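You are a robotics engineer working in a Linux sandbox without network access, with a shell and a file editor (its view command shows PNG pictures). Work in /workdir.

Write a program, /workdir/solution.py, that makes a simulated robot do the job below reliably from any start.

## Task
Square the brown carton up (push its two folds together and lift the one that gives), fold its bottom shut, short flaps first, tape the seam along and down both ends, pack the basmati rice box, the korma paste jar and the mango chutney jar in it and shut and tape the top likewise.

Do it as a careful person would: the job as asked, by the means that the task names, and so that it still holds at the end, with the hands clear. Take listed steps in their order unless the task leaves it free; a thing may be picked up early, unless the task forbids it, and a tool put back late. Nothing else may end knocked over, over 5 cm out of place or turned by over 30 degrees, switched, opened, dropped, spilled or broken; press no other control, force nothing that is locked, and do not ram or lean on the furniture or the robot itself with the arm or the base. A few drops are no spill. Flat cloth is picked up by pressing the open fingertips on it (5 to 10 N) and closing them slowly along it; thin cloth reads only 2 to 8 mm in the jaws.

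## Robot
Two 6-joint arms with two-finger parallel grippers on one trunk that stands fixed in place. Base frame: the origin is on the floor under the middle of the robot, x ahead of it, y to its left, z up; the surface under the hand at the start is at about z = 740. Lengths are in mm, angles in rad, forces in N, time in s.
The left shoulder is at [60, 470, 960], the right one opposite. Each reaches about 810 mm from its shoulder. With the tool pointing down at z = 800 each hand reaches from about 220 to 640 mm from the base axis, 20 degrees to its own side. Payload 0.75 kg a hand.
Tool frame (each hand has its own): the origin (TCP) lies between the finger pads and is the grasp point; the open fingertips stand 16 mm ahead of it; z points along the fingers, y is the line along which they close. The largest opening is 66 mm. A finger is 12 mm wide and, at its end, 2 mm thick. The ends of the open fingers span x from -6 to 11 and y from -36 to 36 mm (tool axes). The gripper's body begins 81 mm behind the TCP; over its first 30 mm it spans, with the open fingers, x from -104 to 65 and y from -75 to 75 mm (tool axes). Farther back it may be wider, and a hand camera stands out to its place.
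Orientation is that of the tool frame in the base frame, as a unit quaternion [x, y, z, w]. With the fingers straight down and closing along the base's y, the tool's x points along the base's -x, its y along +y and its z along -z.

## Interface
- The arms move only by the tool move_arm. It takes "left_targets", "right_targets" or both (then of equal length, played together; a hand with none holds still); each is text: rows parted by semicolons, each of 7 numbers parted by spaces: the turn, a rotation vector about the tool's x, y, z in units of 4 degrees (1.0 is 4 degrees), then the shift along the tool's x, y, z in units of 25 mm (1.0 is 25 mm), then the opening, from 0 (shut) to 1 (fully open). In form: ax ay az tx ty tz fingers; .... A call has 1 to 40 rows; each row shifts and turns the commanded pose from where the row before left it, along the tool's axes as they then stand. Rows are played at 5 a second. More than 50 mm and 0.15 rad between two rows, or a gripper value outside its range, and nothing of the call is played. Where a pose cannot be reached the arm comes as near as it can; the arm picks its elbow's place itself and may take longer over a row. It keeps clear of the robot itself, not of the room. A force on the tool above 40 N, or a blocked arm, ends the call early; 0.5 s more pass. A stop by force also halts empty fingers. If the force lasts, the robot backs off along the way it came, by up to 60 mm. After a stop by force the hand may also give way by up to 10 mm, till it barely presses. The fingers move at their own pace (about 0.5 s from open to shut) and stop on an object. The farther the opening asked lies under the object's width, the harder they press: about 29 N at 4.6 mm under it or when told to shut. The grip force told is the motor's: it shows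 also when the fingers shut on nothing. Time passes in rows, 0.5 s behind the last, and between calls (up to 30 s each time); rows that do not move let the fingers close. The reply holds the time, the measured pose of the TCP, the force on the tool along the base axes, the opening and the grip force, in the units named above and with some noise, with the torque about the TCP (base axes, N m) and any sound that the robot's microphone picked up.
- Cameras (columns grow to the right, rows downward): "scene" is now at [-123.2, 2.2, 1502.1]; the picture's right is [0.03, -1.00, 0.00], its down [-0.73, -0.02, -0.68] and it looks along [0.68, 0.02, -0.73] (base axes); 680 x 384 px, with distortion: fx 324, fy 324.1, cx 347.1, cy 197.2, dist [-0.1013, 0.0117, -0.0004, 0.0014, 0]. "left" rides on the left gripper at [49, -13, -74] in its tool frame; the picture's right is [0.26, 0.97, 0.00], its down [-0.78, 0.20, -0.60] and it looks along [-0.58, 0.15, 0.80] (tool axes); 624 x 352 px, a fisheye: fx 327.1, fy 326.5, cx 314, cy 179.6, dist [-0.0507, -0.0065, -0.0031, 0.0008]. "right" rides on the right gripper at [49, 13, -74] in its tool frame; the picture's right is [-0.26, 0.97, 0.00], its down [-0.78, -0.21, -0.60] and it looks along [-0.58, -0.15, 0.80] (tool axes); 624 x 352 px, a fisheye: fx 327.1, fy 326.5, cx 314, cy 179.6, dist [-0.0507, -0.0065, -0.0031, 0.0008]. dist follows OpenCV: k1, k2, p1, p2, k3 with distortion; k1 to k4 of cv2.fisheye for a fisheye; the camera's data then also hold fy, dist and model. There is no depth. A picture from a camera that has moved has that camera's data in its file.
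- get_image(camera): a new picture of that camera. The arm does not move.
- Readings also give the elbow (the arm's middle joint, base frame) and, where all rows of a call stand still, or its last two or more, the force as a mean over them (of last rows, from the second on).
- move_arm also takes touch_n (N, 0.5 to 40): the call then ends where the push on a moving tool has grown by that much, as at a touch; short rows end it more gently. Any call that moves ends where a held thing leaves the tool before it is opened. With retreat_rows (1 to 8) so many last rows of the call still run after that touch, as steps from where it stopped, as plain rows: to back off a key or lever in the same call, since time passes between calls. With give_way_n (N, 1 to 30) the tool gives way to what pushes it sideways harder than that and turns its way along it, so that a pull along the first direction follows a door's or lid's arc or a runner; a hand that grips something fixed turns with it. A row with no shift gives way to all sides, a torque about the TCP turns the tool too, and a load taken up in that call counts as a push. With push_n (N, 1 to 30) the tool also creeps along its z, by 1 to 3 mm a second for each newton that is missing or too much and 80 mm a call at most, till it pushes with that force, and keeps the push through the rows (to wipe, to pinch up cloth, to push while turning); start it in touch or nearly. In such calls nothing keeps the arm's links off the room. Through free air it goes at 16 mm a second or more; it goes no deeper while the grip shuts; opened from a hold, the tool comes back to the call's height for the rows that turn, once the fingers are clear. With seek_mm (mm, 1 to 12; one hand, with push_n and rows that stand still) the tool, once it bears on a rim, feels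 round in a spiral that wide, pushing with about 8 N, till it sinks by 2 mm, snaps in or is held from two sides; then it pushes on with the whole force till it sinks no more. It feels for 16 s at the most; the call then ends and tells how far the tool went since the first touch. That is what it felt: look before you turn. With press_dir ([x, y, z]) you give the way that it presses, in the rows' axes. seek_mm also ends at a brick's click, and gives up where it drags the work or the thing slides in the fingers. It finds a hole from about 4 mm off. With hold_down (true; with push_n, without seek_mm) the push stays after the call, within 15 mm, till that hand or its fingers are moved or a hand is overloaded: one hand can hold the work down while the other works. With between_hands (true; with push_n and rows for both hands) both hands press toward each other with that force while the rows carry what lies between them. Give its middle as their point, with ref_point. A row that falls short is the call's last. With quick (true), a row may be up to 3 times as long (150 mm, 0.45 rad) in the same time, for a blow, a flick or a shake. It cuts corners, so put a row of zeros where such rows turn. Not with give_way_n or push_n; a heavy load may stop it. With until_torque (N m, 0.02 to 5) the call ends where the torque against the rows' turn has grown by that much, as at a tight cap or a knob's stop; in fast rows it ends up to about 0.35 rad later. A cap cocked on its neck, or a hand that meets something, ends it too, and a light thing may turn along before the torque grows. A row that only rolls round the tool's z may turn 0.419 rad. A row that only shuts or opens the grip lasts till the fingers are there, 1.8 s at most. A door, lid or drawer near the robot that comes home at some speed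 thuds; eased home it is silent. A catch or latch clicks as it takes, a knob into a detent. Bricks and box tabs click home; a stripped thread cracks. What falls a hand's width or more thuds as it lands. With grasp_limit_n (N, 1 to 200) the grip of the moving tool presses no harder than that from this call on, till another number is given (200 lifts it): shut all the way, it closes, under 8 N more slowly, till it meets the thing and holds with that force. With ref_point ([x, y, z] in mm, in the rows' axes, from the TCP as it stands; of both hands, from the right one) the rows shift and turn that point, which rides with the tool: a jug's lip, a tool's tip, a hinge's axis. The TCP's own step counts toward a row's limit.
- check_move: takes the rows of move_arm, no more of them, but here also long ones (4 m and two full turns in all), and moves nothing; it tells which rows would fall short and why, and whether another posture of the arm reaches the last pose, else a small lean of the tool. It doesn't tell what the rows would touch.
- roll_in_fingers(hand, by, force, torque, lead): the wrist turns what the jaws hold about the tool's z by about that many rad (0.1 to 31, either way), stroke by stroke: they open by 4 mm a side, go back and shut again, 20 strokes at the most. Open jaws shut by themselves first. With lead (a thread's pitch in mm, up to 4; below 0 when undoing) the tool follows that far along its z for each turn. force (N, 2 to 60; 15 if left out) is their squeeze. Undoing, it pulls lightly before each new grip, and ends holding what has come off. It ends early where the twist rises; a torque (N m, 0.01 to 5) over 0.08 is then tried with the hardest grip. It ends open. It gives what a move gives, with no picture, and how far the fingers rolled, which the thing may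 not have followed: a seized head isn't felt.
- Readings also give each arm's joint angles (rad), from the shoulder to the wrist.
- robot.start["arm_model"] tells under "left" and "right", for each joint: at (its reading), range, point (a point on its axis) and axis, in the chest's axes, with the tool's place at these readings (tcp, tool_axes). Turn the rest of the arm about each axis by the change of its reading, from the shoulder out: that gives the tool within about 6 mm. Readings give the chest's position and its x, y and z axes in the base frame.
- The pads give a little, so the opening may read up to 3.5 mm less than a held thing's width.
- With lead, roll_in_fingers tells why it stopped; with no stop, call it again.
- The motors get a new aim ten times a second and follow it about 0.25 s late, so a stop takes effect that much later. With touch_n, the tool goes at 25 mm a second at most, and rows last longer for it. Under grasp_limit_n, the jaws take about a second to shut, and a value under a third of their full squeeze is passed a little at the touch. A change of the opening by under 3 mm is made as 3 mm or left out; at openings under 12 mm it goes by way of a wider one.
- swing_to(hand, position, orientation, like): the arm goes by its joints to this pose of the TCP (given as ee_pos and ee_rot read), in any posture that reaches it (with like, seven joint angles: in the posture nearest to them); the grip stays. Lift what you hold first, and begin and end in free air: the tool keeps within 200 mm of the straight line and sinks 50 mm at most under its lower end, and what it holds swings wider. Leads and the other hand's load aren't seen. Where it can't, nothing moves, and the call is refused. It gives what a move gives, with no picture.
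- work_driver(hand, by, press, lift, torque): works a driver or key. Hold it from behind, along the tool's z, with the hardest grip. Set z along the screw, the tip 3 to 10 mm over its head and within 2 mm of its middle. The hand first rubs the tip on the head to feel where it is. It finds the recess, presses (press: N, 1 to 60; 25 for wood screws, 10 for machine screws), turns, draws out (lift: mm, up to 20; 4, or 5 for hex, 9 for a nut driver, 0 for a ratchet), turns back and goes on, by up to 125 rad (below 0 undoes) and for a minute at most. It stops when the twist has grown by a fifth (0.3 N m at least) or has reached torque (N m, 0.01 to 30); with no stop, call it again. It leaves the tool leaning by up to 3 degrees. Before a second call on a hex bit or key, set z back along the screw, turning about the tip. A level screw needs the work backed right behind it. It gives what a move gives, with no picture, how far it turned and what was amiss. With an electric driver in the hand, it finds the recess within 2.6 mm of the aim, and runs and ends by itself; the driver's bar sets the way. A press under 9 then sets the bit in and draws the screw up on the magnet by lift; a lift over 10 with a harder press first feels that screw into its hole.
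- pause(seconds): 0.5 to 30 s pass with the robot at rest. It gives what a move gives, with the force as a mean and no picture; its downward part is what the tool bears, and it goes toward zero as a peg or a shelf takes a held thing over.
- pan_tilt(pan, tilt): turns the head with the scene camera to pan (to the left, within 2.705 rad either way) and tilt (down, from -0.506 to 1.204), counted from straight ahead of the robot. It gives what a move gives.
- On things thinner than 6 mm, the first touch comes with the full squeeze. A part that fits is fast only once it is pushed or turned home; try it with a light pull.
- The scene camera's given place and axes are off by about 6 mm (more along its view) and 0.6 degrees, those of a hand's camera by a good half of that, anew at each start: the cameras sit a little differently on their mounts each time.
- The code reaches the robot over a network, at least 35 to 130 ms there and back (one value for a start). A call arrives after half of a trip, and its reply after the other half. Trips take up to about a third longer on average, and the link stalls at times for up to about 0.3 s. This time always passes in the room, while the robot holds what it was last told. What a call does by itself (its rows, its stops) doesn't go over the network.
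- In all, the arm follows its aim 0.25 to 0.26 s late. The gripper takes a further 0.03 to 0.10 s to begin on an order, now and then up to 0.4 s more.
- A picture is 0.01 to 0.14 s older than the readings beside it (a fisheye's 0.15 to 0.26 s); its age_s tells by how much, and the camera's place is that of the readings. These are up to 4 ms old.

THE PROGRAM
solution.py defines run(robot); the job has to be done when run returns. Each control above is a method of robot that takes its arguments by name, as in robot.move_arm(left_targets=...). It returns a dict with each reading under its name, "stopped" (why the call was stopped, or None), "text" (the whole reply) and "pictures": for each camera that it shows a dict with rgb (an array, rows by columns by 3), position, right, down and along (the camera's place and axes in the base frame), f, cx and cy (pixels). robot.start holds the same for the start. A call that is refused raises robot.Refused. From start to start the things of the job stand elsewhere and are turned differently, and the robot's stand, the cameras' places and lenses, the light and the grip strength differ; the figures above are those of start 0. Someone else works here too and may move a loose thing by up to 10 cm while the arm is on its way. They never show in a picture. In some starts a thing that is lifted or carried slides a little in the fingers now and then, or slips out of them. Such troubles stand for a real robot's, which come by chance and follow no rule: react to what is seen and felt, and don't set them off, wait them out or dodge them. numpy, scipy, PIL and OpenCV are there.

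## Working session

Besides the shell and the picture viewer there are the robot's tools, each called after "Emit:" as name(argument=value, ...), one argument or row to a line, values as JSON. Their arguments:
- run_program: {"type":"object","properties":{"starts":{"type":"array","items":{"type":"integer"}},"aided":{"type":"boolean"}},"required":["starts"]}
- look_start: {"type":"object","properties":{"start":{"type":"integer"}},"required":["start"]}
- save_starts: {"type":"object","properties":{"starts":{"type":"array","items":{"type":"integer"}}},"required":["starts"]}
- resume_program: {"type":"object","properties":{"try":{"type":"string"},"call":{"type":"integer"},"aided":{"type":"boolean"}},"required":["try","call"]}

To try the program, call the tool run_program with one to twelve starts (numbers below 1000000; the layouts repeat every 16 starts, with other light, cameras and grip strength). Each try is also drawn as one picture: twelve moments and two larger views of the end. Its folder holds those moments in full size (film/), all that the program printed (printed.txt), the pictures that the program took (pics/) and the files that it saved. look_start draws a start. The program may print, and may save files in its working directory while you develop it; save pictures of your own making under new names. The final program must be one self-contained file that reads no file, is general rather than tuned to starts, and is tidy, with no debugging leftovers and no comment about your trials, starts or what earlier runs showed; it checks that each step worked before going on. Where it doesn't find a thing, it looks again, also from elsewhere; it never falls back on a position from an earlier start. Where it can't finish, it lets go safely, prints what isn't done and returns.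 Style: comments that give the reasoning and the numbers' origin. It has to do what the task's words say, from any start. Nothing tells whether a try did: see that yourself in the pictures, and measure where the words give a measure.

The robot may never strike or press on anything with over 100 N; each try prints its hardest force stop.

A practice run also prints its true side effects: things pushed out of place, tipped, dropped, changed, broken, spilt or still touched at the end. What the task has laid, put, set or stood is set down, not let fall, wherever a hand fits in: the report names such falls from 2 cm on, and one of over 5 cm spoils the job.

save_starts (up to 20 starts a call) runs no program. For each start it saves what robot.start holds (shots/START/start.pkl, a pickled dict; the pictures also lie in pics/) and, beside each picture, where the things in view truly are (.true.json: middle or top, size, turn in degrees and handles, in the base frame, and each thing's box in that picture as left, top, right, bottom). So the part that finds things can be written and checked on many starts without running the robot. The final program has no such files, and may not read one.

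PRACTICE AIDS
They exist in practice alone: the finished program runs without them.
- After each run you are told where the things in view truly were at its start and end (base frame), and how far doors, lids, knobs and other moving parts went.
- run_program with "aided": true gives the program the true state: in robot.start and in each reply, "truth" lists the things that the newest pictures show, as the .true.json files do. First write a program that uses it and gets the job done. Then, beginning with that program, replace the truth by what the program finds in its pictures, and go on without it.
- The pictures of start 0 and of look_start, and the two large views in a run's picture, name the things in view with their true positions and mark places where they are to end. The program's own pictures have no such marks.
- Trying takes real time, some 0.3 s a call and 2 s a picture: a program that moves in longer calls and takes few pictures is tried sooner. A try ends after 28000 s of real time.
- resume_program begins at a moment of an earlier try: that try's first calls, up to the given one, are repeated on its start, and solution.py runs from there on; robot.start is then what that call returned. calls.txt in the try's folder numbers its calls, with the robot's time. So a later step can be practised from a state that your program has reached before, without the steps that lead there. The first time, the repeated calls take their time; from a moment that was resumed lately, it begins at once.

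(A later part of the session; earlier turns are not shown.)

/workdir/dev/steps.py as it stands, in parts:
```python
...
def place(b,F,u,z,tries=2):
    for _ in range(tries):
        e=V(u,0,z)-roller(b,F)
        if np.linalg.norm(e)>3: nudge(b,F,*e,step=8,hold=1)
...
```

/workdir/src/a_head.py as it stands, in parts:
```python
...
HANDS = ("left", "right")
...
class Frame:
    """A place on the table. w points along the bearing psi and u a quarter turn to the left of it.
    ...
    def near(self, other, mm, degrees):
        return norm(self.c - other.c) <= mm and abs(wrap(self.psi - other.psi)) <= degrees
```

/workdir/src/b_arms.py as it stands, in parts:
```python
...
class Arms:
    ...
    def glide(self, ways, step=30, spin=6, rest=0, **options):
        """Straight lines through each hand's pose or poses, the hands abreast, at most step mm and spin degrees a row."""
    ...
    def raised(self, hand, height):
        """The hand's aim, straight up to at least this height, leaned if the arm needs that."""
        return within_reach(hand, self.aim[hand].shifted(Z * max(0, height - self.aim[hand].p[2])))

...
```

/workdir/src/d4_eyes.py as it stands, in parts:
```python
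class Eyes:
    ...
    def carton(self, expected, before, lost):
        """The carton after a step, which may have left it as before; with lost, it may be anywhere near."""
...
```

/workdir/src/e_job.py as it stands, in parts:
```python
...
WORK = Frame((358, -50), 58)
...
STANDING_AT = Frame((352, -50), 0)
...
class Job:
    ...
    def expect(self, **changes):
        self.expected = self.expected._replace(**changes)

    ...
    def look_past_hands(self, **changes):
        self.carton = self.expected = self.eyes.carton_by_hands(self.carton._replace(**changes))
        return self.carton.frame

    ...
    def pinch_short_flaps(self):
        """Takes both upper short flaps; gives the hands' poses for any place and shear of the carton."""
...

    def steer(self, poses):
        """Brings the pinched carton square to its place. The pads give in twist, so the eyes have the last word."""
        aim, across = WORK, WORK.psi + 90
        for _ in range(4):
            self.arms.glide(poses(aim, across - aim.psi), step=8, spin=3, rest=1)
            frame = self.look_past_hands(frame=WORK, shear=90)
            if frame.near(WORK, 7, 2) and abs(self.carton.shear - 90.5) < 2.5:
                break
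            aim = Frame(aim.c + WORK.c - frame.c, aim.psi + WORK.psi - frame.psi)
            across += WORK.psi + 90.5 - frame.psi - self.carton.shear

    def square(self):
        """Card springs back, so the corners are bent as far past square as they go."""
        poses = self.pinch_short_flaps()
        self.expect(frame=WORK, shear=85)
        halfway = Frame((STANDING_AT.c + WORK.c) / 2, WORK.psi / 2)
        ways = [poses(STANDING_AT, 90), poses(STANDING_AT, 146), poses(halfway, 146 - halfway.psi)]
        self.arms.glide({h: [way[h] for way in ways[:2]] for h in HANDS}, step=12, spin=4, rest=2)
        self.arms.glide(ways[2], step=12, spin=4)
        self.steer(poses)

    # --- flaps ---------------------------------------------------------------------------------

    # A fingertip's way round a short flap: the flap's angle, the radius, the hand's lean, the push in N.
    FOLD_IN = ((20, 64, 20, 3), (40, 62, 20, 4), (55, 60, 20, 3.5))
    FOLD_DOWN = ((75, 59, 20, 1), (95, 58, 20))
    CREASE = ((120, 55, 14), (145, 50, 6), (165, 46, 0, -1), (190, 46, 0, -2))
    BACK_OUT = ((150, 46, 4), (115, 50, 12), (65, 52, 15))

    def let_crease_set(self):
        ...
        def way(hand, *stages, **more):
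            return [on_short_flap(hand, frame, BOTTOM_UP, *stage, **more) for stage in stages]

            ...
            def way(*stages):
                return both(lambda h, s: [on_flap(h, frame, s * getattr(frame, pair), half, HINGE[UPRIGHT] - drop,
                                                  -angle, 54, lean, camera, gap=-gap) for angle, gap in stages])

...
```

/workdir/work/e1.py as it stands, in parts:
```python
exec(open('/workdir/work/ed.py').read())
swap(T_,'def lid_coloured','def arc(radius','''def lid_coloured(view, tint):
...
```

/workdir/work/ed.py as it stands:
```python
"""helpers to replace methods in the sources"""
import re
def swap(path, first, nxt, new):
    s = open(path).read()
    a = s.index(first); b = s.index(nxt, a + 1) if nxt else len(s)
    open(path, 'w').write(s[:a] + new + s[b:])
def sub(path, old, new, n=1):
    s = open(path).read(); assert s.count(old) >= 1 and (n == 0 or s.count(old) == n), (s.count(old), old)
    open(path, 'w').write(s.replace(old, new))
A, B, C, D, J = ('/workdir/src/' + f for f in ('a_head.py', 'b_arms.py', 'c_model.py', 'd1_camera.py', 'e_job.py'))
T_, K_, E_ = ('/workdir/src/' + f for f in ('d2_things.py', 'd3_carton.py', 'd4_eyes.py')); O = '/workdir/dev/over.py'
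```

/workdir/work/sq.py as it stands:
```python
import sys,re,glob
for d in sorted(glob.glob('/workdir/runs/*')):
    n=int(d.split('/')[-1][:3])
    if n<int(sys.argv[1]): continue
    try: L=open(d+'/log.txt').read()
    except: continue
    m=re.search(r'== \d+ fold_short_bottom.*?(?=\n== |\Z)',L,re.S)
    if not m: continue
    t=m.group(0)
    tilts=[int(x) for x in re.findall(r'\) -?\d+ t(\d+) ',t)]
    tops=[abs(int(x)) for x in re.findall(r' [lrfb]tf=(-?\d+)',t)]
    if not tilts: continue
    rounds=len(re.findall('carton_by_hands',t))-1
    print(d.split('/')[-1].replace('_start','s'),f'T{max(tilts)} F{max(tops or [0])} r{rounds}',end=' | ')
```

```bash
cd /workdir && W=210 ./sl 76 7 7 148 | head -24; s=$(grep "== .* fold_short_bottom" runs/149_start77/log.txt | head -1 | awk '{print $2}'); W=210 ./sl 77 $s $s 149 | head -24;  s=$(grep "== .* fold_short_bottom" runs/153_start82/log.txt | head -1 | awk '{print $2}'); W=210 ./sl 82 $s $s 153 | head -20
```

```text
== 7 fold_short_bottom @133 t=241 real 284
 [135] l [285 148 1022] e[-2 3 -6] F[-6 7 -3] w52.1 | r [273 -249 1024] e[-3 -3 -4] F[-6 -5 -3] w51.6 | (348,-57) 1 lw=39
 [136] l [349 54 1020] e[-1 0 -8] F[-11 14 -6] w52.1 | r [350 -169 1021] e[-2 -3 -7] F[-8 -8 -5] w51.6 | (348,-57) 1 lw=39
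 [137] carton_by_hands 0.8s: bottom up [350.8 -55.9] psi 0.9 sh 39 flaps [0 0 0 0 0 0 0 0] | err [1.1 2.5] 0.1 true sh 39 [0 0 0 0 0 0 1 0] tilt 0
 [138] l [349 54 971] e[0 0 -12] F[8 -11 4] w52.1 | r [352 -166 981] e[0 -1 -2] F[3 0 4] w51.6 | (348,-57) 1 lw=39
 [139] l [350 54 969] e[1 0 -14] F[8 -11 2] w2.5 | r [352 -166 981] e[0 0 -2] F[-1 -1 3] w2.5 | (346,-57) 2 lw=38
 [140] l [346 57 968] e[-6 -3 -15] F[6 -10 4] w3.1 | r [357 -165 980] e[5 -5 -3] F[4 2 6] w3.1 | (348,-59) 3 ftf=-2 lbf=2 lw=135
 [141] l [301 46 970] e[-1 0 -13] F[8 -13 4] w2.5 | r [405 -150 980] e[-4 -4 -3] F[-11 -10 3] w2.6 | (345,-59) 28 t3 btf=16 ltf=-5 lw=118
 [142] l [265 11 976] e[0 3 -7] F[-5 13 -4] w2.5 | r [450 -112 981] e[-1 -3 -2] F[-14 -12 3] w2.5 | (349,-62) 57 t5 btf=16 lw=91
 [143] carton_by_hands 0.6s: bottom up [364.8 -52.8] psi 59.8 sh 84 flaps [0 0 0 0 0 0 0 0] | err [-8.2 16.2] 3.1 true sh 91 [-1 1 0 0 -2 0 -2 16] tilt 5 EYE-OFF
 [144] l [262 13 970] e[3 -1 -13] F[9 -17 6] w2.6 | r [447 -111 981] e[4 -3 -2] F[12 11 12] w2.6 | (348,-61) 56 t4 btf=17 lw=93
 [145] carton_by_hands 0.5s: bottom up [356.8 -57.1] psi 57.6 sh 90 flaps [0 0 0 0 0 0 0 0] | err [-4.9 8. ] 1.2 true sh 93 [0 0 0 0 -2 0 -2 17] tilt 4
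 [146] l [260 18 970] e[-1 -3 -13] F[8 -18 4] w2.6 | r [445 -105 980] e[1 -4 -3] F[-6 -7 5] w2.5 | (347,-55) 57 t4 btf=17 lw=94
 [147] carton_by_hands 0.6s: bottom up [353.6 -47.5] psi 60.5 sh 86 flaps [0 0 0 0 0 0 0 0] | err [-1.5 9.9] 3.6 true sh 94 [0 0 0 0 -1 0 -2 17] tilt 4
 [148] l [267 22 970] e[-1 1 -13] F[-1 2 -4] w2.6 | r [447 -107 980] e[1 0 -3] F[5 3 8] w2.5 | (351,-53) 55 t4 btf=16 lw=98
 [149] carton_by_hands 0.5s: bottom up [357.4 -49.4] psi 55.1 sh 96 flaps [0 0 0 0 0 0 0 0] | err [-2.6 6.7] 0.5 true sh 98 [0 0 0 0 -1 0 -2 16] tilt 4
 [150] l [266 19 967] e[-6 -4 3] F[1 -7 17] w2.6 | r [446 -109 979] e[8 -10 -4] F[-9 -14 -1] w2.6 | (352,-54) 55 t2 btf=18 lw=99
 [151] r [410 -76 970] e[18 -16 -1] F[6 -3 7] w50.8 | (350,-52) 56 t2 btf=18 fbf=-4 lbf=3 lw=97 rbf=44
 [152] l [261 17 959] e[-1 0 -5] F[-3 3 2] w40.0 | (332,-45) 57 btf=9 lbf=4 lw=85 rbf=38
 [153] l [261 19 1028] e[-2 1 -9] F[-8 15 -6] w39.6 | (317,-34) 57 btf=8 lw=82 rbf=23
 [154] l [186 146 1029] e[2 -1 -8] F[2 -9 3] | (317,-34) 57 btf=8 lw=82 rbf=23
 [155] l [225 41 1001] e[2 -4 9] F[2 -5 16] | (316,-34) 57 btf=8 lbf=6 lw=82 rbf=23
 [156] l [304 -4 958] e[-3 4 -9] F[-6 11 -1] | (316,-32) 56 btf=8 lbf=20 lw=84 rbf=21
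 [157] l [307 -20 928] e[-3 -4 4] F[4 -5 14] | r [422 -92 932] e[17 -9 11] F[14 2 20] w17.7 | (324,-33) 56 btf=10 fbf=-4 lbf=23 lw=74 rbf=-17
== 6 fold_short_bottom @119 t=212 real 226
 [121] l [280 150 1019] e[-2 4 -9] F[-4 7 -2] w52.5 | r [268 -248 1023] e[-3 -3 -5] F[-4 -6 -3] w52.5 | (341,-52) 1 lw=42
 [122] l [344 57 1017] e[0 1 -11] F[-8 13 -5] w52.5 | r [344 -166 1022] e[-1 -2 -6] F[-6 -7 -4] w52.5 | (341,-52) 1 lw=42
 [123] carton_by_hands 0.8s: bottom up [345.5 -55. ] psi 0.9 sh 42 flaps [0 0 0 0 0 0 0 0] | err [-2.7 4.7] 0.1 true sh 42 [0 0 0 0 0 0 1 0] tilt 0
 [124] l [344 56 971] e[0 0 -12] F[3 -5 4] w52.5 | r [346 -165 982] e[0 -1 -1] F[0 1 4] w52.5 | (341,-52) 1 lw=42
 [125] l [344 56 971] e[0 0 -12] F[-2 4 0] w2.6 | r [346 -165 980] e[0 0 -3] F[3 2 6] w2.6 | (340,-53) 1 lw=42
 [126] l [339 54 972] e[-13 -6 -11] F[-8 8 -4] w2.9 | r [355 -163 980] e[3 -3 -3] F[1 -1 5] w2.9 | (344,-54) 4 t1 lbf=2 lw=135
 [127] l [302 45 970] e[0 -1 -13] F[8 -12 4] w2.6 | r [407 -147 980] e[-2 -1 -3] F[-8 -8 3] w2.6 | (351,-51) 28 btf=3 lbf=2 lw=117
 [128] l [264 11 973] e[0 3 -10] F[-5 12 -3] w2.3 | r [450 -111 980] e[-1 -3 -3] F[-12 -11 2] w2.6 | (354,-50) 56 t1 btf=5 lw=92
 [129] carton_by_hands 0.6s: bottom up [358.6 -50.6] psi 54.7 sh 89 flaps [0 0 0 0 0 0 0 0] | err [-5. 2.2] -1.6 true sh 91 [0 0 0 0 0 0 -2 5] tilt 1
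 [130] l [259 6 974] e[-1 2 -9] F[-5 12 -2] w2.3 | r [453 -104 980] e[-1 -2 -3] F[-5 -4 4] w2.6 | (353,-49) 60 t1 btf=2 ftf=-2 lw=92
 [131] carton_by_hands 0.6s: bottom up [351.8 -49.1] psi 60.3 sh 89 flaps [0 0 0 0 0 0 0 0] | err [0.5 -0.8] 0.1 true sh 92 [0 0 0 0 0 0 -2 2] tilt 1
 [132] l [261 5 974] e[-8 -1 -9] F[-5 10 -1] w2.3 | r [454 -105 980] e[-4 2 -3] F[-6 -5 3] w2.6 | (353,-49) 60 t1 btf=2 ftf=-2 lw=92
 [133] carton_by_hands 0.7s: bottom up [353.1 -50. ] psi 60.2 sh 90 flaps [0 0 0 0 0 0 0 0] | err [-0.1 -0.7] 0.3 true sh 92 [0 0 0 0 0 0 -2 2] tilt 1
 [134] l [265 7 975] e[-11 -3 -8] F[2 -6 7] w2.6 | r [456 -106 980] e[-4 5 -3] F[8 10 13] w2.6 | (356,-49) 59 t1 ftf=-2 lw=92
 [135] carton_by_hands 0.6s: bottom up [355.6 -49.4] psi 58.9 sh 90 flaps [0 0 0 0 0 0 0 0] | err [0.3 -0.9] -0.1 true sh 92 [1 0 0 0 0 0 -2 1] tilt 1
 [136] l [266 6 970] e[-16 -6 1] F[-1 -5 17] w2.6 | r [456 -105 980] e[3 -3 -3] F[5 2 9] w2.6 | (356,-49) 59 ftf=-2 lbf=4 lw=92
 [137] r [403 -71 965] e[13 -12 -7] F[-4 -9 0] w50.2 | (355,-51) 59 lbf=4 lw=92 rbf=60
 [138] l [315 -24 963] e[-8 -3 -8] F[2 -7 9] w50.5 | (372,-62) 57 lbf=41 lw=87 rbf=68
 [139] l [315 -33 956] e[10 -14 35] F[10 -20 31] w46.4 | r [384 -62 914] e[-22 18 -8] F[6 16 6] | (364,-80) 42 bbf=-2 btf=3 lbf=56 lw=87 rbf=66
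 >>[140] stopped in row 12 (right hand): the arm was blocked (hand on the other arm); the commanded pose is now the measured one
 [140] l [319 -10 946] e[63 -17 63] F[0 -2 7] w27.8 | r [380 -46 890] e[-77 67 7] F[1 1 2] | (349,-58) 30 t5 bbf=-2 btf=18 lbf=75 lw=87 rbf=60
fold_short_bottom: stopped in row 12 (right hand): the arm was blocked (hand on the other arm); the commanded pose is now the measured one
!! [140] stopped in row 12 (right hand): the arm was blocked (hand on the other arm); the commanded pose is now the measured one :: play:290 < glide:304 < fold_short_bottom:1803
== 8 fold_short_bottom @150 t=279 real 254
 [152] l [281 150 1022] e[-2 3 -6] F[-5 7 -2] w52.1 | r [272 -247 1023] e[-3 -3 -5] F[-4 -5 -3] w52.4 | (349,-55) 0 lw=42
 [153] l [346 58 1022] e[0 2 -6] F[-9 14 -6] w52.1 | r [350 -167 1021] e[-1 -3 -7] F[-6 -8 -5] w52.4 | (349,-55) 0 lw=42
 [154] carton_by_hands 0.7s: bottom up [348.9 -53.8] psi 1.3 sh 42 flaps [0 0 0 0 0 0 0 0] | err [1.3 -0.5] 0.9 true sh 42 [0 0 0 -1 -1 0 1 0] tilt 0
 [155] l [346 58 970] e[1 2 -13] F[7 -10 2] w52.1 | r [350 -165 981] e[-1 -1 -2] F[1 1 3] w52.4 | (349,-55) 0 lw=42
 [156] l [347 58 969] e[1 2 -14] F[8 -12 5] w2.3 | r [350 -165 979] e[-1 -1 -4] F[1 1 3] w2.7 | (349,-57) 1 lw=42
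 [157] l [339 53 971] e[-13 -7 -12] F[-3 -2 1] w2.7 | r [354 -163 979] e[2 -3 -4] F[1 0 3] w3.0 | (347,-59) 3 t1 lw=135
 [158] l [302 46 969] e[0 0 -14] F[8 -15 4] w2.3 | r [404 -146 979] e[-4 0 -4] F[-9 -8 2] w2.7 | (355,-54) 27 btf=3 lw=119
 [159] l [266 12 976] e[1 4 -7] F[-4 13 -5] w2.3 | r [450 -110 979] e[-1 -2 -4] F[-13 -12 0] w2.7 | (358,-53) 55 t2 btf=4 lw=93
 [160] carton_by_hands 0.6s: bottom up [354.9 -49.4] psi 54.7 sh 91 flaps [0 0 0 0 0 0 0 0] | err [4.6 0.7] 0.1 true sh 93 [-1 1 0 -1 -1 0 -2 4] tilt 2
 [161] l [264 5 976] e[0 2 -7] F[-3 7 -1] w2.3 | r [457 -105 979] e[-1 -2 -4] F[5 4 10] w2.7 | (361,-54) 59 t2 btf=7 ftf=-2 lw=91
 [162] carton_by_hands 0.6s: bottom up [357.4 -51.9] psi 60.0 sh 90 flaps [0 0 0 0 0 0 0 0] | err [4.1 -0. ] 1.1 true sh 91 [-1 1 0 -1 -1 0 -2 7] tilt 2
 [163] l [260 3 968] e[-11 -1 -2] F[-2 -2 10] w2.7 | r [454 -101 979] e[4 -6 -4] F[6 4 10] w2.3 | (358,-53) 60 btf=8 lbf=3 lw=91
 [164] r [412 -75 965] e[18 -17 -6] F[-4 -12 0] w51.7 | (352,-57) 60 t1 btf=4 lbf=5 rbf=48
 [165] r [412 -73 951] e[17 -17 -5] F[-3 -10 2] w48.3 | (352,-58) 59 btf=4 lbf=3 rbf=67
 [166] l [255 1 963] e[0 1 -8] F[3 -7 3] w39.5 | r [409 -74 952] e[-4 -1 -4] F[-10 -9 2] w47.1 | (348,-59) 59 btf=2 lw=88 rbf=66
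 [167] l [255 1 1019] e[0 1 -18] F[-1 3 -5] w39.5 | (348,-59) 59 btf=2 lw=88 rbf=66
 [168] l [179 134 1029] e[0 0 -8] F[2 -10 2] | (348,-59) 59 btf=2 lw=88 rbf=66
 [169] l [214 32 988] e[-2 2 -4] F[0 -2 3] | (348,-59) 59 btf=2 lw=88 rbf=66
 [170] l [294 -13 961] e[-11 2 -7] F[-7 11 2] | (354,-64) 58 t1 ftf=2 lbf=56 lw=87 rbf=66
```

```bash
cd /workdir && cp -r src bak/src153 && python3 - <<'E'
exec(open('/workdir/work/ed.py').read())
swap(J,'    def steer(self, poses):','    # --- flaps ----','''    def steer(self, poses):
        """Stands the pinched carton square on its place. The pads give in twist, so the eyes have the last word."""
        arms, aim, across = self.arms, WORK, WORK.psi + 90
        for _ in range(4):
            ways = [poses(aim, across - aim.psi, up) for up in (self.CLEAR, 0)]
            arms.glide({h: [arms.raised(h, ways[0][h].p[2])] + [way[h] for way in ways] for h in HANDS},
                       step=8, spin=3, rest=1)
            frame = self.look_past_hands(frame=WORK, shear=90)
            if frame.near(WORK, 7, 2) and abs(self.carton.shear - 90.5) < 2.5:
                break
            aim = Frame(aim.c + WORK.c - frame.c, aim.psi + WORK.psi - frame.psi)
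            across += WORK.psi + 90.5 - frame.psi - self.carton.shear

    # The carton is moved this high above the table, where the flaps that it stands on would catch and bend.
    CLEAR = 18

    def square(self):
        """Card springs back, so the corners are bent as far past square as they go."""
        poses = self.pinch_short_flaps()
        self.expect(frame=WORK, shear=85)
        halfway = Frame((STANDING_AT.c + WORK.c) / 2, WORK.psi / 2)
        ways = [poses(frame, shear, self.CLEAR) for frame, shear in
                ((self.carton.frame, self.carton.shear), (STANDING_AT, 90), (STANDING_AT, 146), (halfway, 146 - halfway.psi))]
        self.arms.glide({h: [way[h] for way in ways[:3]] for h in HANDS}, step=12, spin=4, rest=2)
        self.arms.glide(ways[3], step=12, spin=4)
        self.steer(poses)

''')
E
./bld stop=fold_long_bottom
```

```text
(no output)
```

Emit:
run_program(
  starts=[76,82,93,94,95,96,97,98],
  aided=true,
)

```text
start 76: the program ran to its end; ended at 379 s after 183 calls; force stops 0; side effects: none; picture: runs/154_start76/film.png
truly, at the start (base frame, mm): brown carton middle [445.0, -205.0, 742.0], turned -90.0 degrees; basmati rice box middle [308.0, 101.0, 773.0], turned 82.0 degrees; brown carton inside top [400.0, -205.0, 818.0], turned -90.0 degrees; korma paste jar middle [505.0, 160.0, 773.0], turned 32.0 degrees; mango chutney jar middle [455.0, 0.0, 773.0], turned -84.0 degrees; lid middle [455.0, 0.0, 802.0], turned -84.0 degrees; lid middle [505.0, 160.0, 802.0], turned 32.0 degrees; brown carton left bottom flap middle [360.0, -170.0, 748.0], turned to 0.0 degrees (shut 90.0, open 0.0); brown carton front bottom flap middle [356.0, -205.0, 742.0], turned to 0.0 degrees (shut 90.0,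 open 0.0); gold star middle [445.0, 245.0, 777.0], turned -90.0 degrees; brown carton left wall middle [445.0, -170.0, 748.0], turned to 2.0 degrees (shut 90.0, open 0.0); brown carton back bottom flap middle [356.0, -355.0, 751.0], turned to 0.0 degrees (shut 90.0, open 0.0); wooden bead middle [380.0, 306.0, 752.0], turned 90.0 degrees; brown carton back wall middle [445.0, -355.0, 751.0], turned to 178.0 degrees (shut 90.0, open 0.0); brown carton left top flap middle [530.0, -170.0, 748.0], turned to 0.0 degrees (shut 90.0, open 0.0); brown carton front top flap middle [534.0, -205.0, 742.0], turned to 0.0 degrees (shut 90.0, open 0.0)
truly, at the end (base frame, mm): brown carton middle [320.0, -122.0, 866.0], turned -28.0 degrees; basmati rice box middle [324.0, 242.0, 773.0], turned 134.0 degrees; brown carton inside top [356.0, -54.0, 911.0], turned -28.0 degrees; korma paste jar middle [505.0, 160.0, 773.0], turned 33.0 degrees; mango chutney jar middle [299.0, 370.0, 773.0], turned 9.0 degrees; lid middle [299.0, 370.0, 802.0], turned 9.0 degrees; wooden bead middle [380.0, 430.0, 752.0], turned 90.0 degrees; wooden bead middle [380.0, 368.0, 752.0], turned 90.0 degrees; wooden bead middle [442.0, 399.0, 752.0], turned 90.0 degrees; wooden bead middle [380.0, 306.0, 752.0], turned 90.0 degrees; wooden bead middle [442.0, 337.0, 752.0], turned 90.0 degrees; brown carton front bottom flap middle [320.0, -122.0, 955.0], turned to -0.3 degrees (shut 90.0, open 0.0); red tape gun middle [454.0, -621.0, 769.0], turned 10.0 degrees; red candle middle [532.0, 408.0, 773.0], turned 90.0 degrees; red tree stand middle [485.0, 610.0, 855.0], turned -90.0 degrees; white candle middle [532.0, 363.0, 773.0], turned 90.0 degrees
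truly, parts that move: brown carton left bottom flap turns from 90 (shut) to 0 (open) degrees: 0 at the start, -1.2 to 150.2 on the way, 91.2 at the end; brown carton front bottom flap turns from 90 (shut) to 0 (open) degrees: 0 at the start, -0.3 to 0.2 on the way, -0.3 at the end; brown carton left wall turns from 90 (shut) to 0 (open) degrees: 2 at the start, 2 to 135 on the way, 90.9 at the end; brown carton back bottom flap turns from 90 (shut) to 0 (open) degrees: 0 at the start, -3.4 to 0 on the way, -1.1 at the end; brown carton back wall turns from 90 (shut) to 0 (open) degrees: 178 at the start, 45 to 178 on the way, 89.1 at the end; brown carton left top flap turns from 90 (shut) to 0 (open) degrees: 0 at the start, -0.4 to 0 on the way, -0.4 at the end; brown carton front top flap turns from 90 (shut) to 0 (open) degrees: 0 at the start, -1.9 to 2.9 on the way, 1.5 at the end; brown carton back top flap turns from 90 (shut) to 0 (open) degrees: 0 at the start, -0.1 to 5.9 on the way, 0.8 at the end

start 82: the program ran to its end; ended at 458 s after 208 calls; force stops 1, the hardest at 40 N; side effects: none; picture: runs/154_start82/film.png
truly, at the start (base frame, mm): brown carton middle [401.0, -248.0, 742.0], turned -102.0 degrees; basmati rice box middle [400.0, 42.0, 773.0], turned 103.0 degrees; brown carton inside top [357.0, -239.0, 818.0], turned -102.0 degrees; korma paste jar middle [312.0, 194.0, 773.0], turned 125.0 degrees; mango chutney jar middle [545.0, 93.0, 773.0], turned -130.0 degrees; lid middle [312.0, 194.0, 802.0], turned 125.0 degrees; lid middle [545.0, 93.0, 802.0], turned -130.0 degrees; gold star middle [395.0, 245.0, 777.0], turned -90.0 degrees; brown carton left wall middle [408.0, -214.0, 748.0], turned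 to 2.0 degrees (shut 90.0, open 0.0); brown carton left bottom flap middle [325.0, -196.0, 748.0], turned to 0.0 degrees (shut 90.0, open 0.0); brown carton front bottom flap middle [314.0, -229.0, 742.0], turned to 0.0 degrees (shut 90.0, open 0.0); red candle middle [482.0, 273.0, 773.0], turned 90.0 degrees; brown carton left top flap middle [491.0, -232.0, 748.0], turned to 0.0 degrees (shut 90.0, open 0.0); brown carton front top flap middle [487.0, -267.0, 742.0], turned to 0.0 degrees (shut 90.0, open 0.0); brown carton back wall middle [369.0, -395.0, 751.0], turned to 178.0 degrees (shut 90.0, open 0.0); wooden bead middle [330.0, 306.0, 752.0], turned 90.0 degrees
truly, at the end (base frame, mm): brown carton middle [326.0, -115.0, 866.0], turned -28.0 degrees; basmati rice box middle [518.0, 178.0, 773.0], turned 179.0 degrees; brown carton inside top [363.0, -47.0, 911.0], turned -28.0 degrees; korma paste jar middle [312.0, 194.0, 773.0], turned 125.0 degrees; mango chutney jar middle [267.0, 276.0, 773.0], turned -77.0 degrees; wooden bead middle [330.0, 430.0, 752.0], turned 90.0 degrees; lid middle [267.0, 276.0, 802.0], turned -77.0 degrees; wooden bead middle [330.0, 368.0, 752.0], turned 90.0 degrees; wooden bead middle [392.0, 399.0, 752.0], turned 90.0 degrees; red candle middle [482.0, 408.0, 773.0], turned 90.0 degrees; wooden bead middle [392.0, 337.0, 752.0], turned 90.0 degrees; wooden bead middle [330.0, 306.0, 752.0], turned 90.0 degrees; white candle middle [482.0, 363.0, 773.0], turned 90.0 degrees; red tree stand middle [435.0, 610.0, 855.0], turned -90.0 degrees; red tape gun middle [457.0, -618.0, 769.0], turned 9.0 degrees; red candle middle [527.0, 408.0, 773.0], turned 90.0 degrees
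truly, parts that move: brown carton left wall turns from 90 (shut) to 0 (open) degrees: 2 at the start, 2 to 135 on the way, 90.9 at the end; brown carton left bottom flap turns from 90 (shut) to 0 (open) degrees: 0 at the start, -1.4 to 149.9 on the way, 91 at the end; brown carton front bottom flap turns from 90 (shut) to 0 (open) degrees: 0 at the start, -6.8 to 0 on the way, -6.4 at the end; brown carton left top flap turns from 90 (shut) to 0 (open) degrees: 0 at the start, -0.6 to 0 on the way, -0.6 at the end; brown carton front top flap turns from 90 (shut) to 0 (open) degrees: 0 at the start, -4.8 to 7 on the way, 0.7 at the end; brown carton back wall turns from 90 (shut) to 0 (open) degrees: 178 at the start, 45 to 178 on the way, 89.1 at the end; brown carton back bottom flap turns from 90 (shut) to 0 (open) degrees: 0 at the start, -6.2 to 0 on the way, -1.4 at the end; brown carton back top flap turns from 90 (shut) to 0 (open) degrees: 0 at the start, -2.7 to 5.1 on the way, 0.2 at the end

start 93: the program ran to its end; ended at 312 s after 145 calls; force stops 0; side effects: none; picture: runs/154_start93/film.png
truly, at the start (base frame, mm): brown carton middle [445.0, -55.0, 742.0], turned -90.0 degrees; basmati rice box middle [524.0, 259.0, 773.0], turned -13.0 degrees; brown carton inside top [400.0, -55.0, 818.0], turned -90.0 degrees; korma paste jar middle [334.0, 209.0, 773.0], turned 10.0 degrees; mango chutney jar middle [411.0, 149.0, 773.0], turned 101.0 degrees; lid middle [334.0, 209.0, 802.0], turned 10.0 degrees; lid middle [411.0, 149.0, 802.0], turned 101.0 degrees; brown carton left bottom flap middle [360.0, -20.0, 748.0], turned to 0.0 degrees (shut 90.0, open 0.0); brown carton front bottom flap middle [356.0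, -55.0, 742.0], turned to 0.0 degrees (shut 90.0, open 0.0); brown carton back bottom flap middle [356.0, -205.0, 751.0], turned to 0.0 degrees (shut 90.0, open 0.0); gold star middle [445.0, 395.0, 777.0], turned -90.0 degrees; brown carton left wall middle [445.0, -20.0, 748.0], turned to 2.0 degrees (shut 90.0, open 0.0); brown carton back wall middle [445.0, -205.0, 751.0], turned to 178.0 degrees (shut 90.0, open 0.0); wooden bead middle [380.0, 456.0, 752.0], turned 90.0 degrees; red candle middle [532.0, 423.0, 773.0], turned 90.0 degrees; brown carton left top flap middle [530.0, -20.0, 748.0], turned to 0.0 degrees (shut 90.0, open 0.0)
truly, at the end (base frame, mm): brown carton middle [309.0, -114.0, 866.0], turned -31.0 degrees; basmati rice box middle [524.0, 259.0, 773.0], turned -13.0 degrees; brown carton inside top [349.0, -48.0, 911.0], turned -31.0 degrees; korma paste jar middle [334.0, 209.0, 773.0], turned 10.0 degrees; mango chutney jar middle [297.0, 286.0, 773.0], turned 99.0 degrees; lid middle [297.0, 286.0, 802.0], turned 99.0 degrees; wooden bead middle [380.0, 456.0, 752.0], turned 90.0 degrees; wooden bead middle [380.0, 518.0, 752.0], turned 90.0 degrees; gold star middle [445.0, 395.0, 777.0], turned -90.0 degrees; wooden bead middle [380.0, 580.0, 752.0], turned 90.0 degrees; wooden bead middle [442.0, 487.0, 752.0], turned 90.0 degrees; red tape gun middle [454.0, -471.0, 769.0], turned 10.0 degrees; wooden bead middle [442.0, 549.0, 752.0], turned 90.0 degrees; lid middle [334.0, 209.0, 802.0], turned 10.0 degrees; brown carton front bottom flap middle [309.0, -114.0, 955.0], turned to -0.3 degrees (shut 90.0, open 0.0); white candle middle [532.0, 468.0, 773.0], turned 90.0 degrees
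truly, parts that move: brown carton left bottom flap turns from 90 (shut) to 0 (open) degrees: 0 at the start, -0.2 to 150.6 on the way, 97.1 at the end; brown carton front bottom flap turns from 90 (shut) to 0 (open) degrees: 0 at the start, -0.4 to 0.1 on the way, -0.3 at the end; brown carton back bottom flap turns from 90 (shut) to 0 (open) degrees: 0 at the start, -3.4 to 0.4 on the way, -0.9 at the end; brown carton left wall turns from 90 (shut) to 0 (open) degrees: 2 at the start, 2 to 135 on the way, 87.4 at the end; brown carton back wall turns from 90 (shut) to 0 (open) degrees: 178 at the start, 45 to 178 on the way, 92.6 at the end; brown carton left top flap turns from 90 (shut) to 0 (open) degrees: 0 at the start, -0.1 to 0 on the way, -0.1 at the end; brown carton front top flap turns from 90 (shut) to 0 (open) degrees: 0 at the start, -2.3 to 3.8 on the way, 1.5 at the end; brown carton back top flap turns from 90 (shut) to 0 (open) degrees: 0 at the start, -0.8 to 7.9 on the way, 1 at the end

start 94: the program ran to its end; ended at 365 s after 189 calls; force stops 0; side effects: none; picture: runs/154_start94/film.png
truly, at the start (base frame, mm): brown carton middle [445.0, -105.0, 742.0], turned -90.0 degrees; basmati rice box middle [484.0, 146.0, 773.0], turned 132.0 degrees; brown carton inside top [400.0, -105.0, 818.0], turned -90.0 degrees; korma paste jar middle [313.0, 103.0, 773.0], turned 172.0 degrees; mango chutney jar middle [619.0, 138.0, 773.0], turned -79.0 degrees; lid middle [313.0, 103.0, 802.0], turned 172.0 degrees; brown carton front bottom flap middle [356.0, -105.0, 742.0], turned to 0.0 degrees (shut 90.0, open 0.0); brown carton left bottom flap middle [360.0, -70.0, 748.0], turned to 0.0 degrees (shut 90.0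, open 0.0); brown carton back bottom flap middle [356.0, -255.0, 751.0], turned to 0.0 degrees (shut 90.0, open 0.0); gold star middle [445.0, 345.0, 777.0], turned -90.0 degrees; brown carton left wall middle [445.0, -70.0, 748.0], turned to 2.0 degrees (shut 90.0, open 0.0); brown carton back wall middle [445.0, -255.0, 751.0], turned to 178.0 degrees (shut 90.0, open 0.0); lid middle [619.0, 138.0, 802.0], turned -79.0 degrees; wooden bead middle [380.0, 406.0, 752.0], turned 90.0 degrees; red candle middle [532.0, 373.0, 773.0], turned 90.0 degrees; brown carton left top flap middle [530.0, -70.0, 748.0], turned to 0.0 degrees (shut 90.0, open 0.0)
truly, at the end (base frame, mm): brown carton middle [317.0, -106.0, 866.0], turned -28.0 degrees; basmati rice box middle [504.0, 166.0, 773.0], turned 135.0 degrees; brown carton inside top [353.0, -38.0, 911.0], turned -28.0 degrees; korma paste jar middle [363.0, 231.0, 773.0], turned -163.0 degrees; mango chutney jar middle [286.0, 193.0, 773.0], turned -159.0 degrees; wooden bead middle [380.0, 468.0, 752.0], turned 90.0 degrees; wooden bead middle [380.0, 530.0, 752.0], turned 90.0 degrees; wooden bead middle [380.0, 406.0, 752.0], turned 90.0 degrees; wooden bead middle [442.0, 499.0, 752.0], turned 90.0 degrees; wooden bead middle [442.0, 437.0, 752.0], turned 90.0 degrees; red tape gun middle [454.0, -521.0, 769.0], turned 10.0 degrees; gold star middle [445.0, 345.0, 777.0], turned -90.0 degrees; lid middle [363.0, 231.0, 802.0], turned -163.0 degrees; white candle middle [532.0, 463.0, 773.0], turned 90.0 degrees; red candle middle [532.0, 508.0, 773.0], turned 90.0 degrees; lid middle [286.0, 193.0, 802.0], turned -159.0 degrees
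truly, parts that move: brown carton front bottom flap turns from 90 (shut) to 0 (open) degrees: 0 at the start, -1.4 to 0.2 on the way, -1.4 at the end; brown carton left bottom flap turns from 90 (shut) to 0 (open) degrees: 0 at the start, 0 to 150.1 on the way, 96.3 at the end; brown carton back bottom flap turns from 90 (shut) to 0 (open) degrees: 0 at the start, -4.6 to 0.1 on the way, -1.4 at the end; brown carton left wall turns from 90 (shut) to 0 (open) degrees: 2 at the start, 2 to 135 on the way, 87.4 at the end; brown carton back wall turns from 90 (shut) to 0 (open) degrees: 178 at the start, 45 to 178 on the way, 92.6 at the end; brown carton left top flap turns from 90 (shut) to 0 (open) degrees: 0 at the start, -0.3 to 0 on the way, -0.3 at the end; brown carton front top flap turns from 90 (shut) to 0 (open) degrees: 0 at the start, -1.8 to 3.6 on the way, 1.6 at the end; brown carton back top flap turns from 90 (shut) to 0 (open) degrees: 0 at the start, -0.7 to 4.7 on the way, 0.8 at the end

start 95: the program ran to its end; ended at 372 s after 184 calls; force stops 0; side effects: none; picture: runs/154_start95/film.png
truly, at the start (base frame, mm): brown carton middle [437.0, -145.0, 742.0], turned -89.0 degrees; basmati rice box middle [556.0, 176.0, 773.0], turned -138.0 degrees; brown carton inside top [392.0, -146.0, 818.0], turned -89.0 degrees; korma paste jar middle [387.0, 24.0, 773.0], turned 79.0 degrees; mango chutney jar middle [299.0, 35.0, 773.0], turned 11.0 degrees; lid middle [299.0, 35.0, 802.0], turned 11.0 degrees; lid middle [387.0, 24.0, 802.0], turned 79.0 degrees; gold star middle [445.0, 245.0, 777.0], turned -90.0 degrees; brown carton front bottom flap middle [348.0, -146.0, 742.0], turned to 0.0 degrees (shut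 90.0, open 0.0); brown carton back bottom flap middle [350.0, -296.0, 751.0], turned to 0.0 degrees (shut 90.0, open 0.0); brown carton left bottom flap middle [352.0, -111.0, 748.0], turned to 0.0 degrees (shut 90.0, open 0.0); wooden bead middle [380.0, 306.0, 752.0], turned 90.0 degrees; brown carton back wall middle [439.0, -295.0, 751.0], turned to 178.0 degrees (shut 90.0, open 0.0); brown carton left wall middle [436.0, -110.0, 748.0], turned to 2.0 degrees (shut 90.0, open 0.0); red candle middle [532.0, 273.0, 773.0], turned 90.0 degrees; wooden bead middle [442.0, 337.0, 752.0], turned 90.0 degrees
truly, at the end (base frame, mm): brown carton middle [312.0, -119.0, 866.0], turned -31.0 degrees; basmati rice box middle [505.0, 182.0, 773.0], turned -180.0 degrees; brown carton inside top [352.0, -53.0, 911.0], turned -31.0 degrees; korma paste jar middle [282.0, 207.0, 773.0], turned 86.0 degrees; mango chutney jar middle [366.0, 219.0, 773.0], turned 36.0 degrees; wooden bead middle [380.0, 430.0, 752.0], turned 90.0 degrees; wooden bead middle [380.0, 368.0, 752.0], turned 90.0 degrees; wooden bead middle [442.0, 399.0, 752.0], turned 90.0 degrees; wooden bead middle [380.0, 306.0, 752.0], turned 90.0 degrees; lid middle [366.0, 219.0, 802.0], turned 36.0 degrees; lid middle [282.0, 207.0, 802.0], turned 86.0 degrees; wooden bead middle [442.0, 337.0, 752.0], turned 90.0 degrees; brown carton front bottom flap middle [312.0, -119.0, 955.0], turned to -0.2 degrees (shut 90.0, open 0.0); red candle middle [532.0, 408.0, 773.0], turned 90.0 degrees; red tree stand middle [485.0, 610.0, 855.0], turned -90.0 degrees; white candle middle [532.0, 363.0, 773.0], turned 90.0 degrees
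truly, parts that move: brown carton front bottom flap turns from 90 (shut) to 0 (open) degrees: 0 at the start, -0.2 to 0.2 on the way, -0.2 at the end; brown carton back bottom flap turns from 90 (shut) to 0 (open) degrees: 0 at the start, -2.6 to 0.3 on the way, -0.7 at the end; brown carton left bottom flap turns from 90 (shut) to 0 (open) degrees: 0 at the start, -0.4 to 149.9 on the way, 101.1 at the end; brown carton back wall turns from 90 (shut) to 0 (open) degrees: 178 at the start, 45 to 178 on the way, 92.6 at the end; brown carton left wall turns from 90 (shut) to 0 (open) degrees: 2 at the start, 2 to 135 on the way, 87.4 at the end; brown carton front top flap turns from 90 (shut) to 0 (open) degrees: 0 at the start, -1.6 to 2.6 on the way, 1.5 at the end; brown carton left top flap turns from 90 (shut) to 0 (open) degrees: 0 at the start, -0.6 to 0 on the way, -0.5 at the end; brown carton back top flap turns from 90 (shut) to 0 (open) degrees: 0 at the start, -0.3 to 7 on the way, 0.6 at the end

start 96: the program ran to its end; ended at 388 s after 198 calls; force stops 0; side effects: none; picture: runs/154_start96/film.png
truly, at the start (base frame, mm): brown carton middle [405.0, -145.0, 742.0], turned -99.0 degrees; basmati rice box middle [599.0, 146.0, 773.0], turned 169.0 degrees; brown carton inside top [361.0, -138.0, 818.0], turned -99.0 degrees; korma paste jar middle [384.0, 104.0, 773.0], turned -155.0 degrees; mango chutney jar middle [480.0, 38.0, 773.0], turned 110.0 degrees; lid middle [384.0, 104.0, 802.0], turned -155.0 degrees; brown carton left bottom flap middle [326.0, -97.0, 748.0], turned to 0.0 degrees (shut 90.0, open 0.0); brown carton front bottom flap middle [317.0, -131.0, 742.0], turned to 0.0 degrees (shut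 90.0, open 0.0); lid middle [480.0, 38.0, 802.0], turned 110.0 degrees; brown carton left wall middle [410.0, -111.0, 748.0], turned to 2.0 degrees (shut 90.0, open 0.0); brown carton back bottom flap middle [293.0, -279.0, 751.0], turned to 0.0 degrees (shut 90.0, open 0.0); brown carton back wall middle [380.0, -293.0, 751.0], turned to 178.0 degrees (shut 90.0, open 0.0); gold star middle [445.0, 295.0, 777.0], turned -90.0 degrees; brown carton left top flap middle [494.0, -124.0, 748.0], turned to 0.0 degrees (shut 90.0, open 0.0); brown carton front top flap middle [492.0, -160.0, 742.0], turned to 0.0 degrees (shut 90.0, open 0.0); brown carton back top flap middle [468.0, -308.0, 751.0], turned to 0.0 degrees (shut 90.0, open 0.0)
truly, at the end (base frame, mm): brown carton middle [307.0, -107.0, 866.0], turned -31.0 degrees; basmati rice box middle [283.0, 231.0, 773.0], turned 90.0 degrees; brown carton inside top [347.0, -41.0, 911.0], turned -31.0 degrees; korma paste jar middle [364.0, 227.0, 773.0], turned -132.0 degrees; mango chutney jar middle [477.0, 182.0, 773.0], turned 123.0 degrees; wooden bead middle [380.0, 480.0, 752.0], turned 90.0 degrees; wooden bead middle [380.0, 418.0, 752.0], turned 90.0 degrees; wooden bead middle [380.0, 356.0, 752.0], turned 90.0 degrees; wooden bead middle [442.0, 449.0, 752.0], turned 90.0 degrees; red tape gun middle [438.0, -523.0, 769.0], turned 1.0 degrees; wooden bead middle [442.0, 387.0, 752.0], turned 90.0 degrees; lid middle [364.0, 227.0, 802.0], turned -132.0 degrees; gold star middle [445.0, 295.0, 777.0], turned -90.0 degrees; red candle middle [532.0, 458.0, 773.0], turned 90.0 degrees; white candle middle [532.0, 413.0, 773.0], turned 90.0 degrees; brown carton front bottom flap middle [307.0, -107.0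, 955.0], turned to 0.1 degrees (shut 90.0, open 0.0)
truly, parts that move: brown carton left bottom flap turns from 90 (shut) to 0 (open) degrees: 0 at the start, 0 to 152.2 on the way, 101.2 at the end; brown carton front bottom flap turns from 90 (shut) to 0 (open) degrees: 0 at the start, 0 to 0.1 on the way, 0.1 at the end; brown carton left wall turns from 90 (shut) to 0 (open) degrees: 2 at the start, 2 to 135 on the way, 87.4 at the end; brown carton back bottom flap turns from 90 (shut) to 0 (open) degrees: 0 at the start, -2.6 to 0 on the way, -1.1 at the end; brown carton back wall turns from 90 (shut) to 0 (open) degrees: 178 at the start, 45 to 178 on the way, 92.6 at the end; brown carton left top flap turns from 90 (shut) to 0 (open) degrees: 0 at the start, -0.7 to 0 on the way, -0.7 at the end; brown carton front top flap turns from 90 (shut) to 0 (open) degrees: 0 at the start, -2.8 to 2.6 on the way, 1.4 at the end; brown carton back top flap turns from 90 (shut) to 0 (open) degrees: 0 at the start, -0.3 to 7 on the way, 1.5 at the end

start 97: the program ran to its end; ended at 421 s after 211 calls; force stops 0; side effects: none; picture: runs/154_start97/film.png
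truly, at the start (base frame, mm): brown carton middle [393.0, -140.0, 742.0], turned -100.0 degrees; basmati rice box middle [548.0, 122.0, 773.0], turned -7.0 degrees; brown carton inside top [349.0, -133.0, 818.0], turned -100.0 degrees; korma paste jar middle [419.0, 52.0, 773.0], turned 98.0 degrees; mango chutney jar middle [389.0, 157.0, 773.0], turned 29.0 degrees; lid middle [389.0, 157.0, 802.0], turned 29.0 degrees; lid middle [419.0, 52.0, 802.0], turned 98.0 degrees; brown carton back wall middle [368.0, -288.0, 751.0], turned to 178.0 degrees (shut 90.0, open 0.0); brown carton left wall middle [399.0, -106.0, 748.0], turned to 2.0 degrees (shut 90.0, open 0.0); brown carton back bottom flap middle [280.0, -273.0, 751.0], turned to 0.0 degrees (shut 90.0, open 0.0); brown carton front bottom flap middle [305.0, -126.0, 742.0], turned to 0.0 degrees (shut 90.0, open 0.0); brown carton left bottom flap middle [315.0, -92.0, 748.0], turned to 0.0 degrees (shut 90.0, open 0.0); brown carton back top flap middle [455.0, -303.0, 751.0], turned to 0.0 degrees (shut 90.0, open 0.0); brown carton front top flap middle [480.0, -155.0, 742.0], turned to 0.0 degrees (shut 90.0, open 0.0); brown carton left top flap middle [482.0, -120.0, 748.0], turned to 0.0 degrees (shut 90.0, open 0.0); carton leaflet middle [647.0, -166.0, 873.0], turned -87.0 degrees
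truly, at the end (base frame, mm): brown carton middle [305.0, -118.0, 866.0], turned -33.0 degrees; basmati rice box middle [501.0, 164.0, 773.0], turned -45.0 degrees; brown carton inside top [347.0, -53.0, 911.0], turned -33.0 degrees; korma paste jar middle [278.0, 182.0, 773.0], turned 92.0 degrees; mango chutney jar middle [364.0, 224.0, 773.0], turned 36.0 degrees; wooden bead middle [330.0, 468.0, 752.0], turned 90.0 degrees; wooden bead middle [330.0, 530.0, 752.0], turned 90.0 degrees; wooden bead middle [330.0, 406.0, 752.0], turned 90.0 degrees; wooden bead middle [392.0, 499.0, 752.0], turned 90.0 degrees; wooden bead middle [392.0, 437.0, 752.0], turned 90.0 degrees; red tape gun middle [421.0, -512.0, 769.0], turned 10.0 degrees; gold star middle [395.0, 345.0, 777.0], turned -90.0 degrees; white candle middle [482.0, 463.0, 773.0], turned 90.0 degrees; red candle middle [482.0, 508.0, 773.0], turned 90.0 degrees; white candle middle [482.0, 418.0, 773.0], turned 90.0 degrees; red candle middle [482.0, 373.0, 773.0], turned 90.0 degrees
truly, parts that move: brown carton back wall turns from 90 (shut) to 0 (open) degrees: 178 at the start, 45 to 178 on the way, 92.6 at the end; brown carton left wall turns from 90 (shut) to 0 (open) degrees: 2 at the start, 2 to 135 on the way, 87.4 at the end; brown carton back bottom flap turns from 90 (shut) to 0 (open) degrees: 0 at the start, -2.7 to 0 on the way, -1.4 at the end; brown carton front bottom flap turns from 90 (shut) to 0 (open) degrees: 0 at the start, -0.1 to 0.3 on the way, -0.1 at the end; brown carton left bottom flap turns from 90 (shut) to 0 (open) degrees: 0 at the start, 0 to 150.2 on the way, 100.5 at the end; brown carton back top flap turns from 90 (shut) to 0 (open) degrees: 0 at the start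, -0.1 to 4.6 on the way, 0.6 at the end; brown carton front top flap turns from 90 (shut) to 0 (open) degrees: 0 at the start, -1.9 to 2.8 on the way, 1.5 at the end; brown carton left top flap turns from 90 (shut) to 0 (open) degrees: 0 at the start, -1 to 0 on the way, -0.9 at the end

start 98: the program ran to its end; ended at 377 s after 178 calls; force stops 0; side effects: none; picture: runs/154_start98/film.png
truly, at the start (base frame, mm): brown carton middle [401.0, -248.0, 742.0], turned -102.0 degrees; basmati rice box middle [400.0, 43.0, 773.0], turned 103.0 degrees; brown carton inside top [357.0, -239.0, 818.0], turned -102.0 degrees; korma paste jar middle [312.0, 194.0, 773.0], turned 125.0 degrees; mango chutney jar middle [545.0, 93.0, 773.0], turned -130.0 degrees; lid middle [312.0, 194.0, 802.0], turned 125.0 degrees; lid middle [545.0, 93.0, 802.0], turned -130.0 degrees; gold star middle [395.0, 245.0, 777.0], turned -90.0 degrees; red candle middle [482.0, 273.0, 773.0], turned 90.0 degrees; white candle middle [527.0, 273.0, 773.0], turned 90.0 degrees; white candle middle [482.0, 318.0, 773.0], turned 90.0 degrees; wooden bead middle [330.0, 306.0, 752.0], turned 90.0 degrees; wooden bead middle [392.0, 337.0, 752.0], turned 90.0 degrees; white candle middle [527.0, 318.0, 773.0], turned 90.0 degrees; white candle middle [482.0, 363.0, 773.0], turned 90.0 degrees; candle holder middle [505.0, 340.0, 748.0], turned -90.0 degrees
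truly, at the end (base frame, mm): brown carton middle [318.0, -115.0, 866.0], turned -29.0 degrees; basmati rice box middle [508.0, 186.0, 773.0], turned 180.0 degrees; brown carton inside top [355.0, -48.0, 911.0], turned -29.0 degrees; korma paste jar middle [312.0, 194.0, 773.0], turned 125.0 degrees; mango chutney jar middle [272.0, 265.0, 773.0], turned -137.0 degrees; wooden bead middle [330.0, 430.0, 752.0], turned 90.0 degrees; wooden bead middle [330.0, 368.0, 752.0], turned 90.0 degrees; wooden bead middle [392.0, 399.0, 752.0], turned 90.0 degrees; lid middle [272.0, 265.0, 802.0], turned -137.0 degrees; red candle middle [482.0, 408.0, 773.0], turned 90.0 degrees; wooden bead middle [392.0, 337.0, 752.0], turned 90.0 degrees; wooden bead middle [330.0, 306.0, 752.0], turned 90.0 degrees; white candle middle [482.0, 363.0, 773.0], turned 90.0 degrees; red tree stand middle [435.0, 610.0, 855.0], turned -90.0 degrees; red tape gun middle [457.0, -618.0, 769.0], turned 9.0 degrees; red candle middle [527.0, 408.0, 773.0], turned 90.0 degrees
truly, parts that move: brown carton left bottom flap turns from 90 (shut) to 0 (open) degrees: 0 at the start, -1 to 150.1 on the way, 91 at the end; brown carton front bottom flap turns from 90 (shut) to 0 (open) degrees: 0 at the start, -1.5 to 0.1 on the way, -1.4 at the end; brown carton left wall turns from 90 (shut) to 0 (open) degrees: 2 at the start, 2 to 135 on the way, 88.1 at the end; brown carton back bottom flap turns from 90 (shut) to 0 (open) degrees: 0 at the start, -2.8 to 0 on the way, -1.4 at the end; brown carton back wall turns from 90 (shut) to 0 (open) degrees: 178 at the start, 45 to 178 on the way, 91.9 at the end; brown carton back top flap turns from 90 (shut) to 0 (open) degrees: 0 at the start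, -0.6 to 5.4 on the way, 0.7 at the end; brown carton left top flap turns from 90 (shut) to 0 (open) degrees: 0 at the start, -0.7 to 0 on the way, -0.7 at the end; brown carton front top flap turns from 90 (shut) to 0 (open) degrees: 0 at the start, -2 to 2.9 on the way, 1.5 at the end
```

```bash
cd /workdir; ./st; python3 work/sq.py 154
```

```text
## 154_start76 1:calibrate 2:room 3:room 4:fetch 5:open_up 6:open_up 7:stand_up 8:short enough 
## 154_start82 1:calibrate 2:room 3:room 4:fetch 5:fetch 6:open_up 7:stand_up 8:short 9:short enough 
!! [175] row 11 (right hand):  40 N :: fold_short_bottom:1815
## 154_start93 1:calibrate 2:room 3:fetch 4:open_up 5:stand_up 6:short enough 
## 154_start94 1:calibrate 2:room 3:room 4:room 5:fetch 6:open_up 7:stand_up 8:short enough 
## 154_start95 1:calibrate 2:room 3:room 4:room 5:fetch 6:open_up 7:stand_up 8:short enough 
## 154_start96 1:calibrate 2:room 3:room 4:room 5:fetch 6:fetch 7:open_up 8:stand_up 9:short enough 
## 154_start97 1:calibrate 2:room 3:room 4:room 5:fetch 6:fetch 7:fetch 8:open_up 9:stand_up 10:short enough 
## 154_start98 1:calibrate 2:room 3:room 4:fetch 5:fetch 6:open_up 7:stand_up 8:short enough 
154s76 T3 F6 r2 | 154s82 T4 F7 r2 | 154s93 T2 F8 r2 | 154s94 T2 F5 r1 | 154s95 T2 F7 r2 | 154s96 T3 F7 r1 | 154s97 T3 F5 r1 | 154s98 T3 F5 r1 | 
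```

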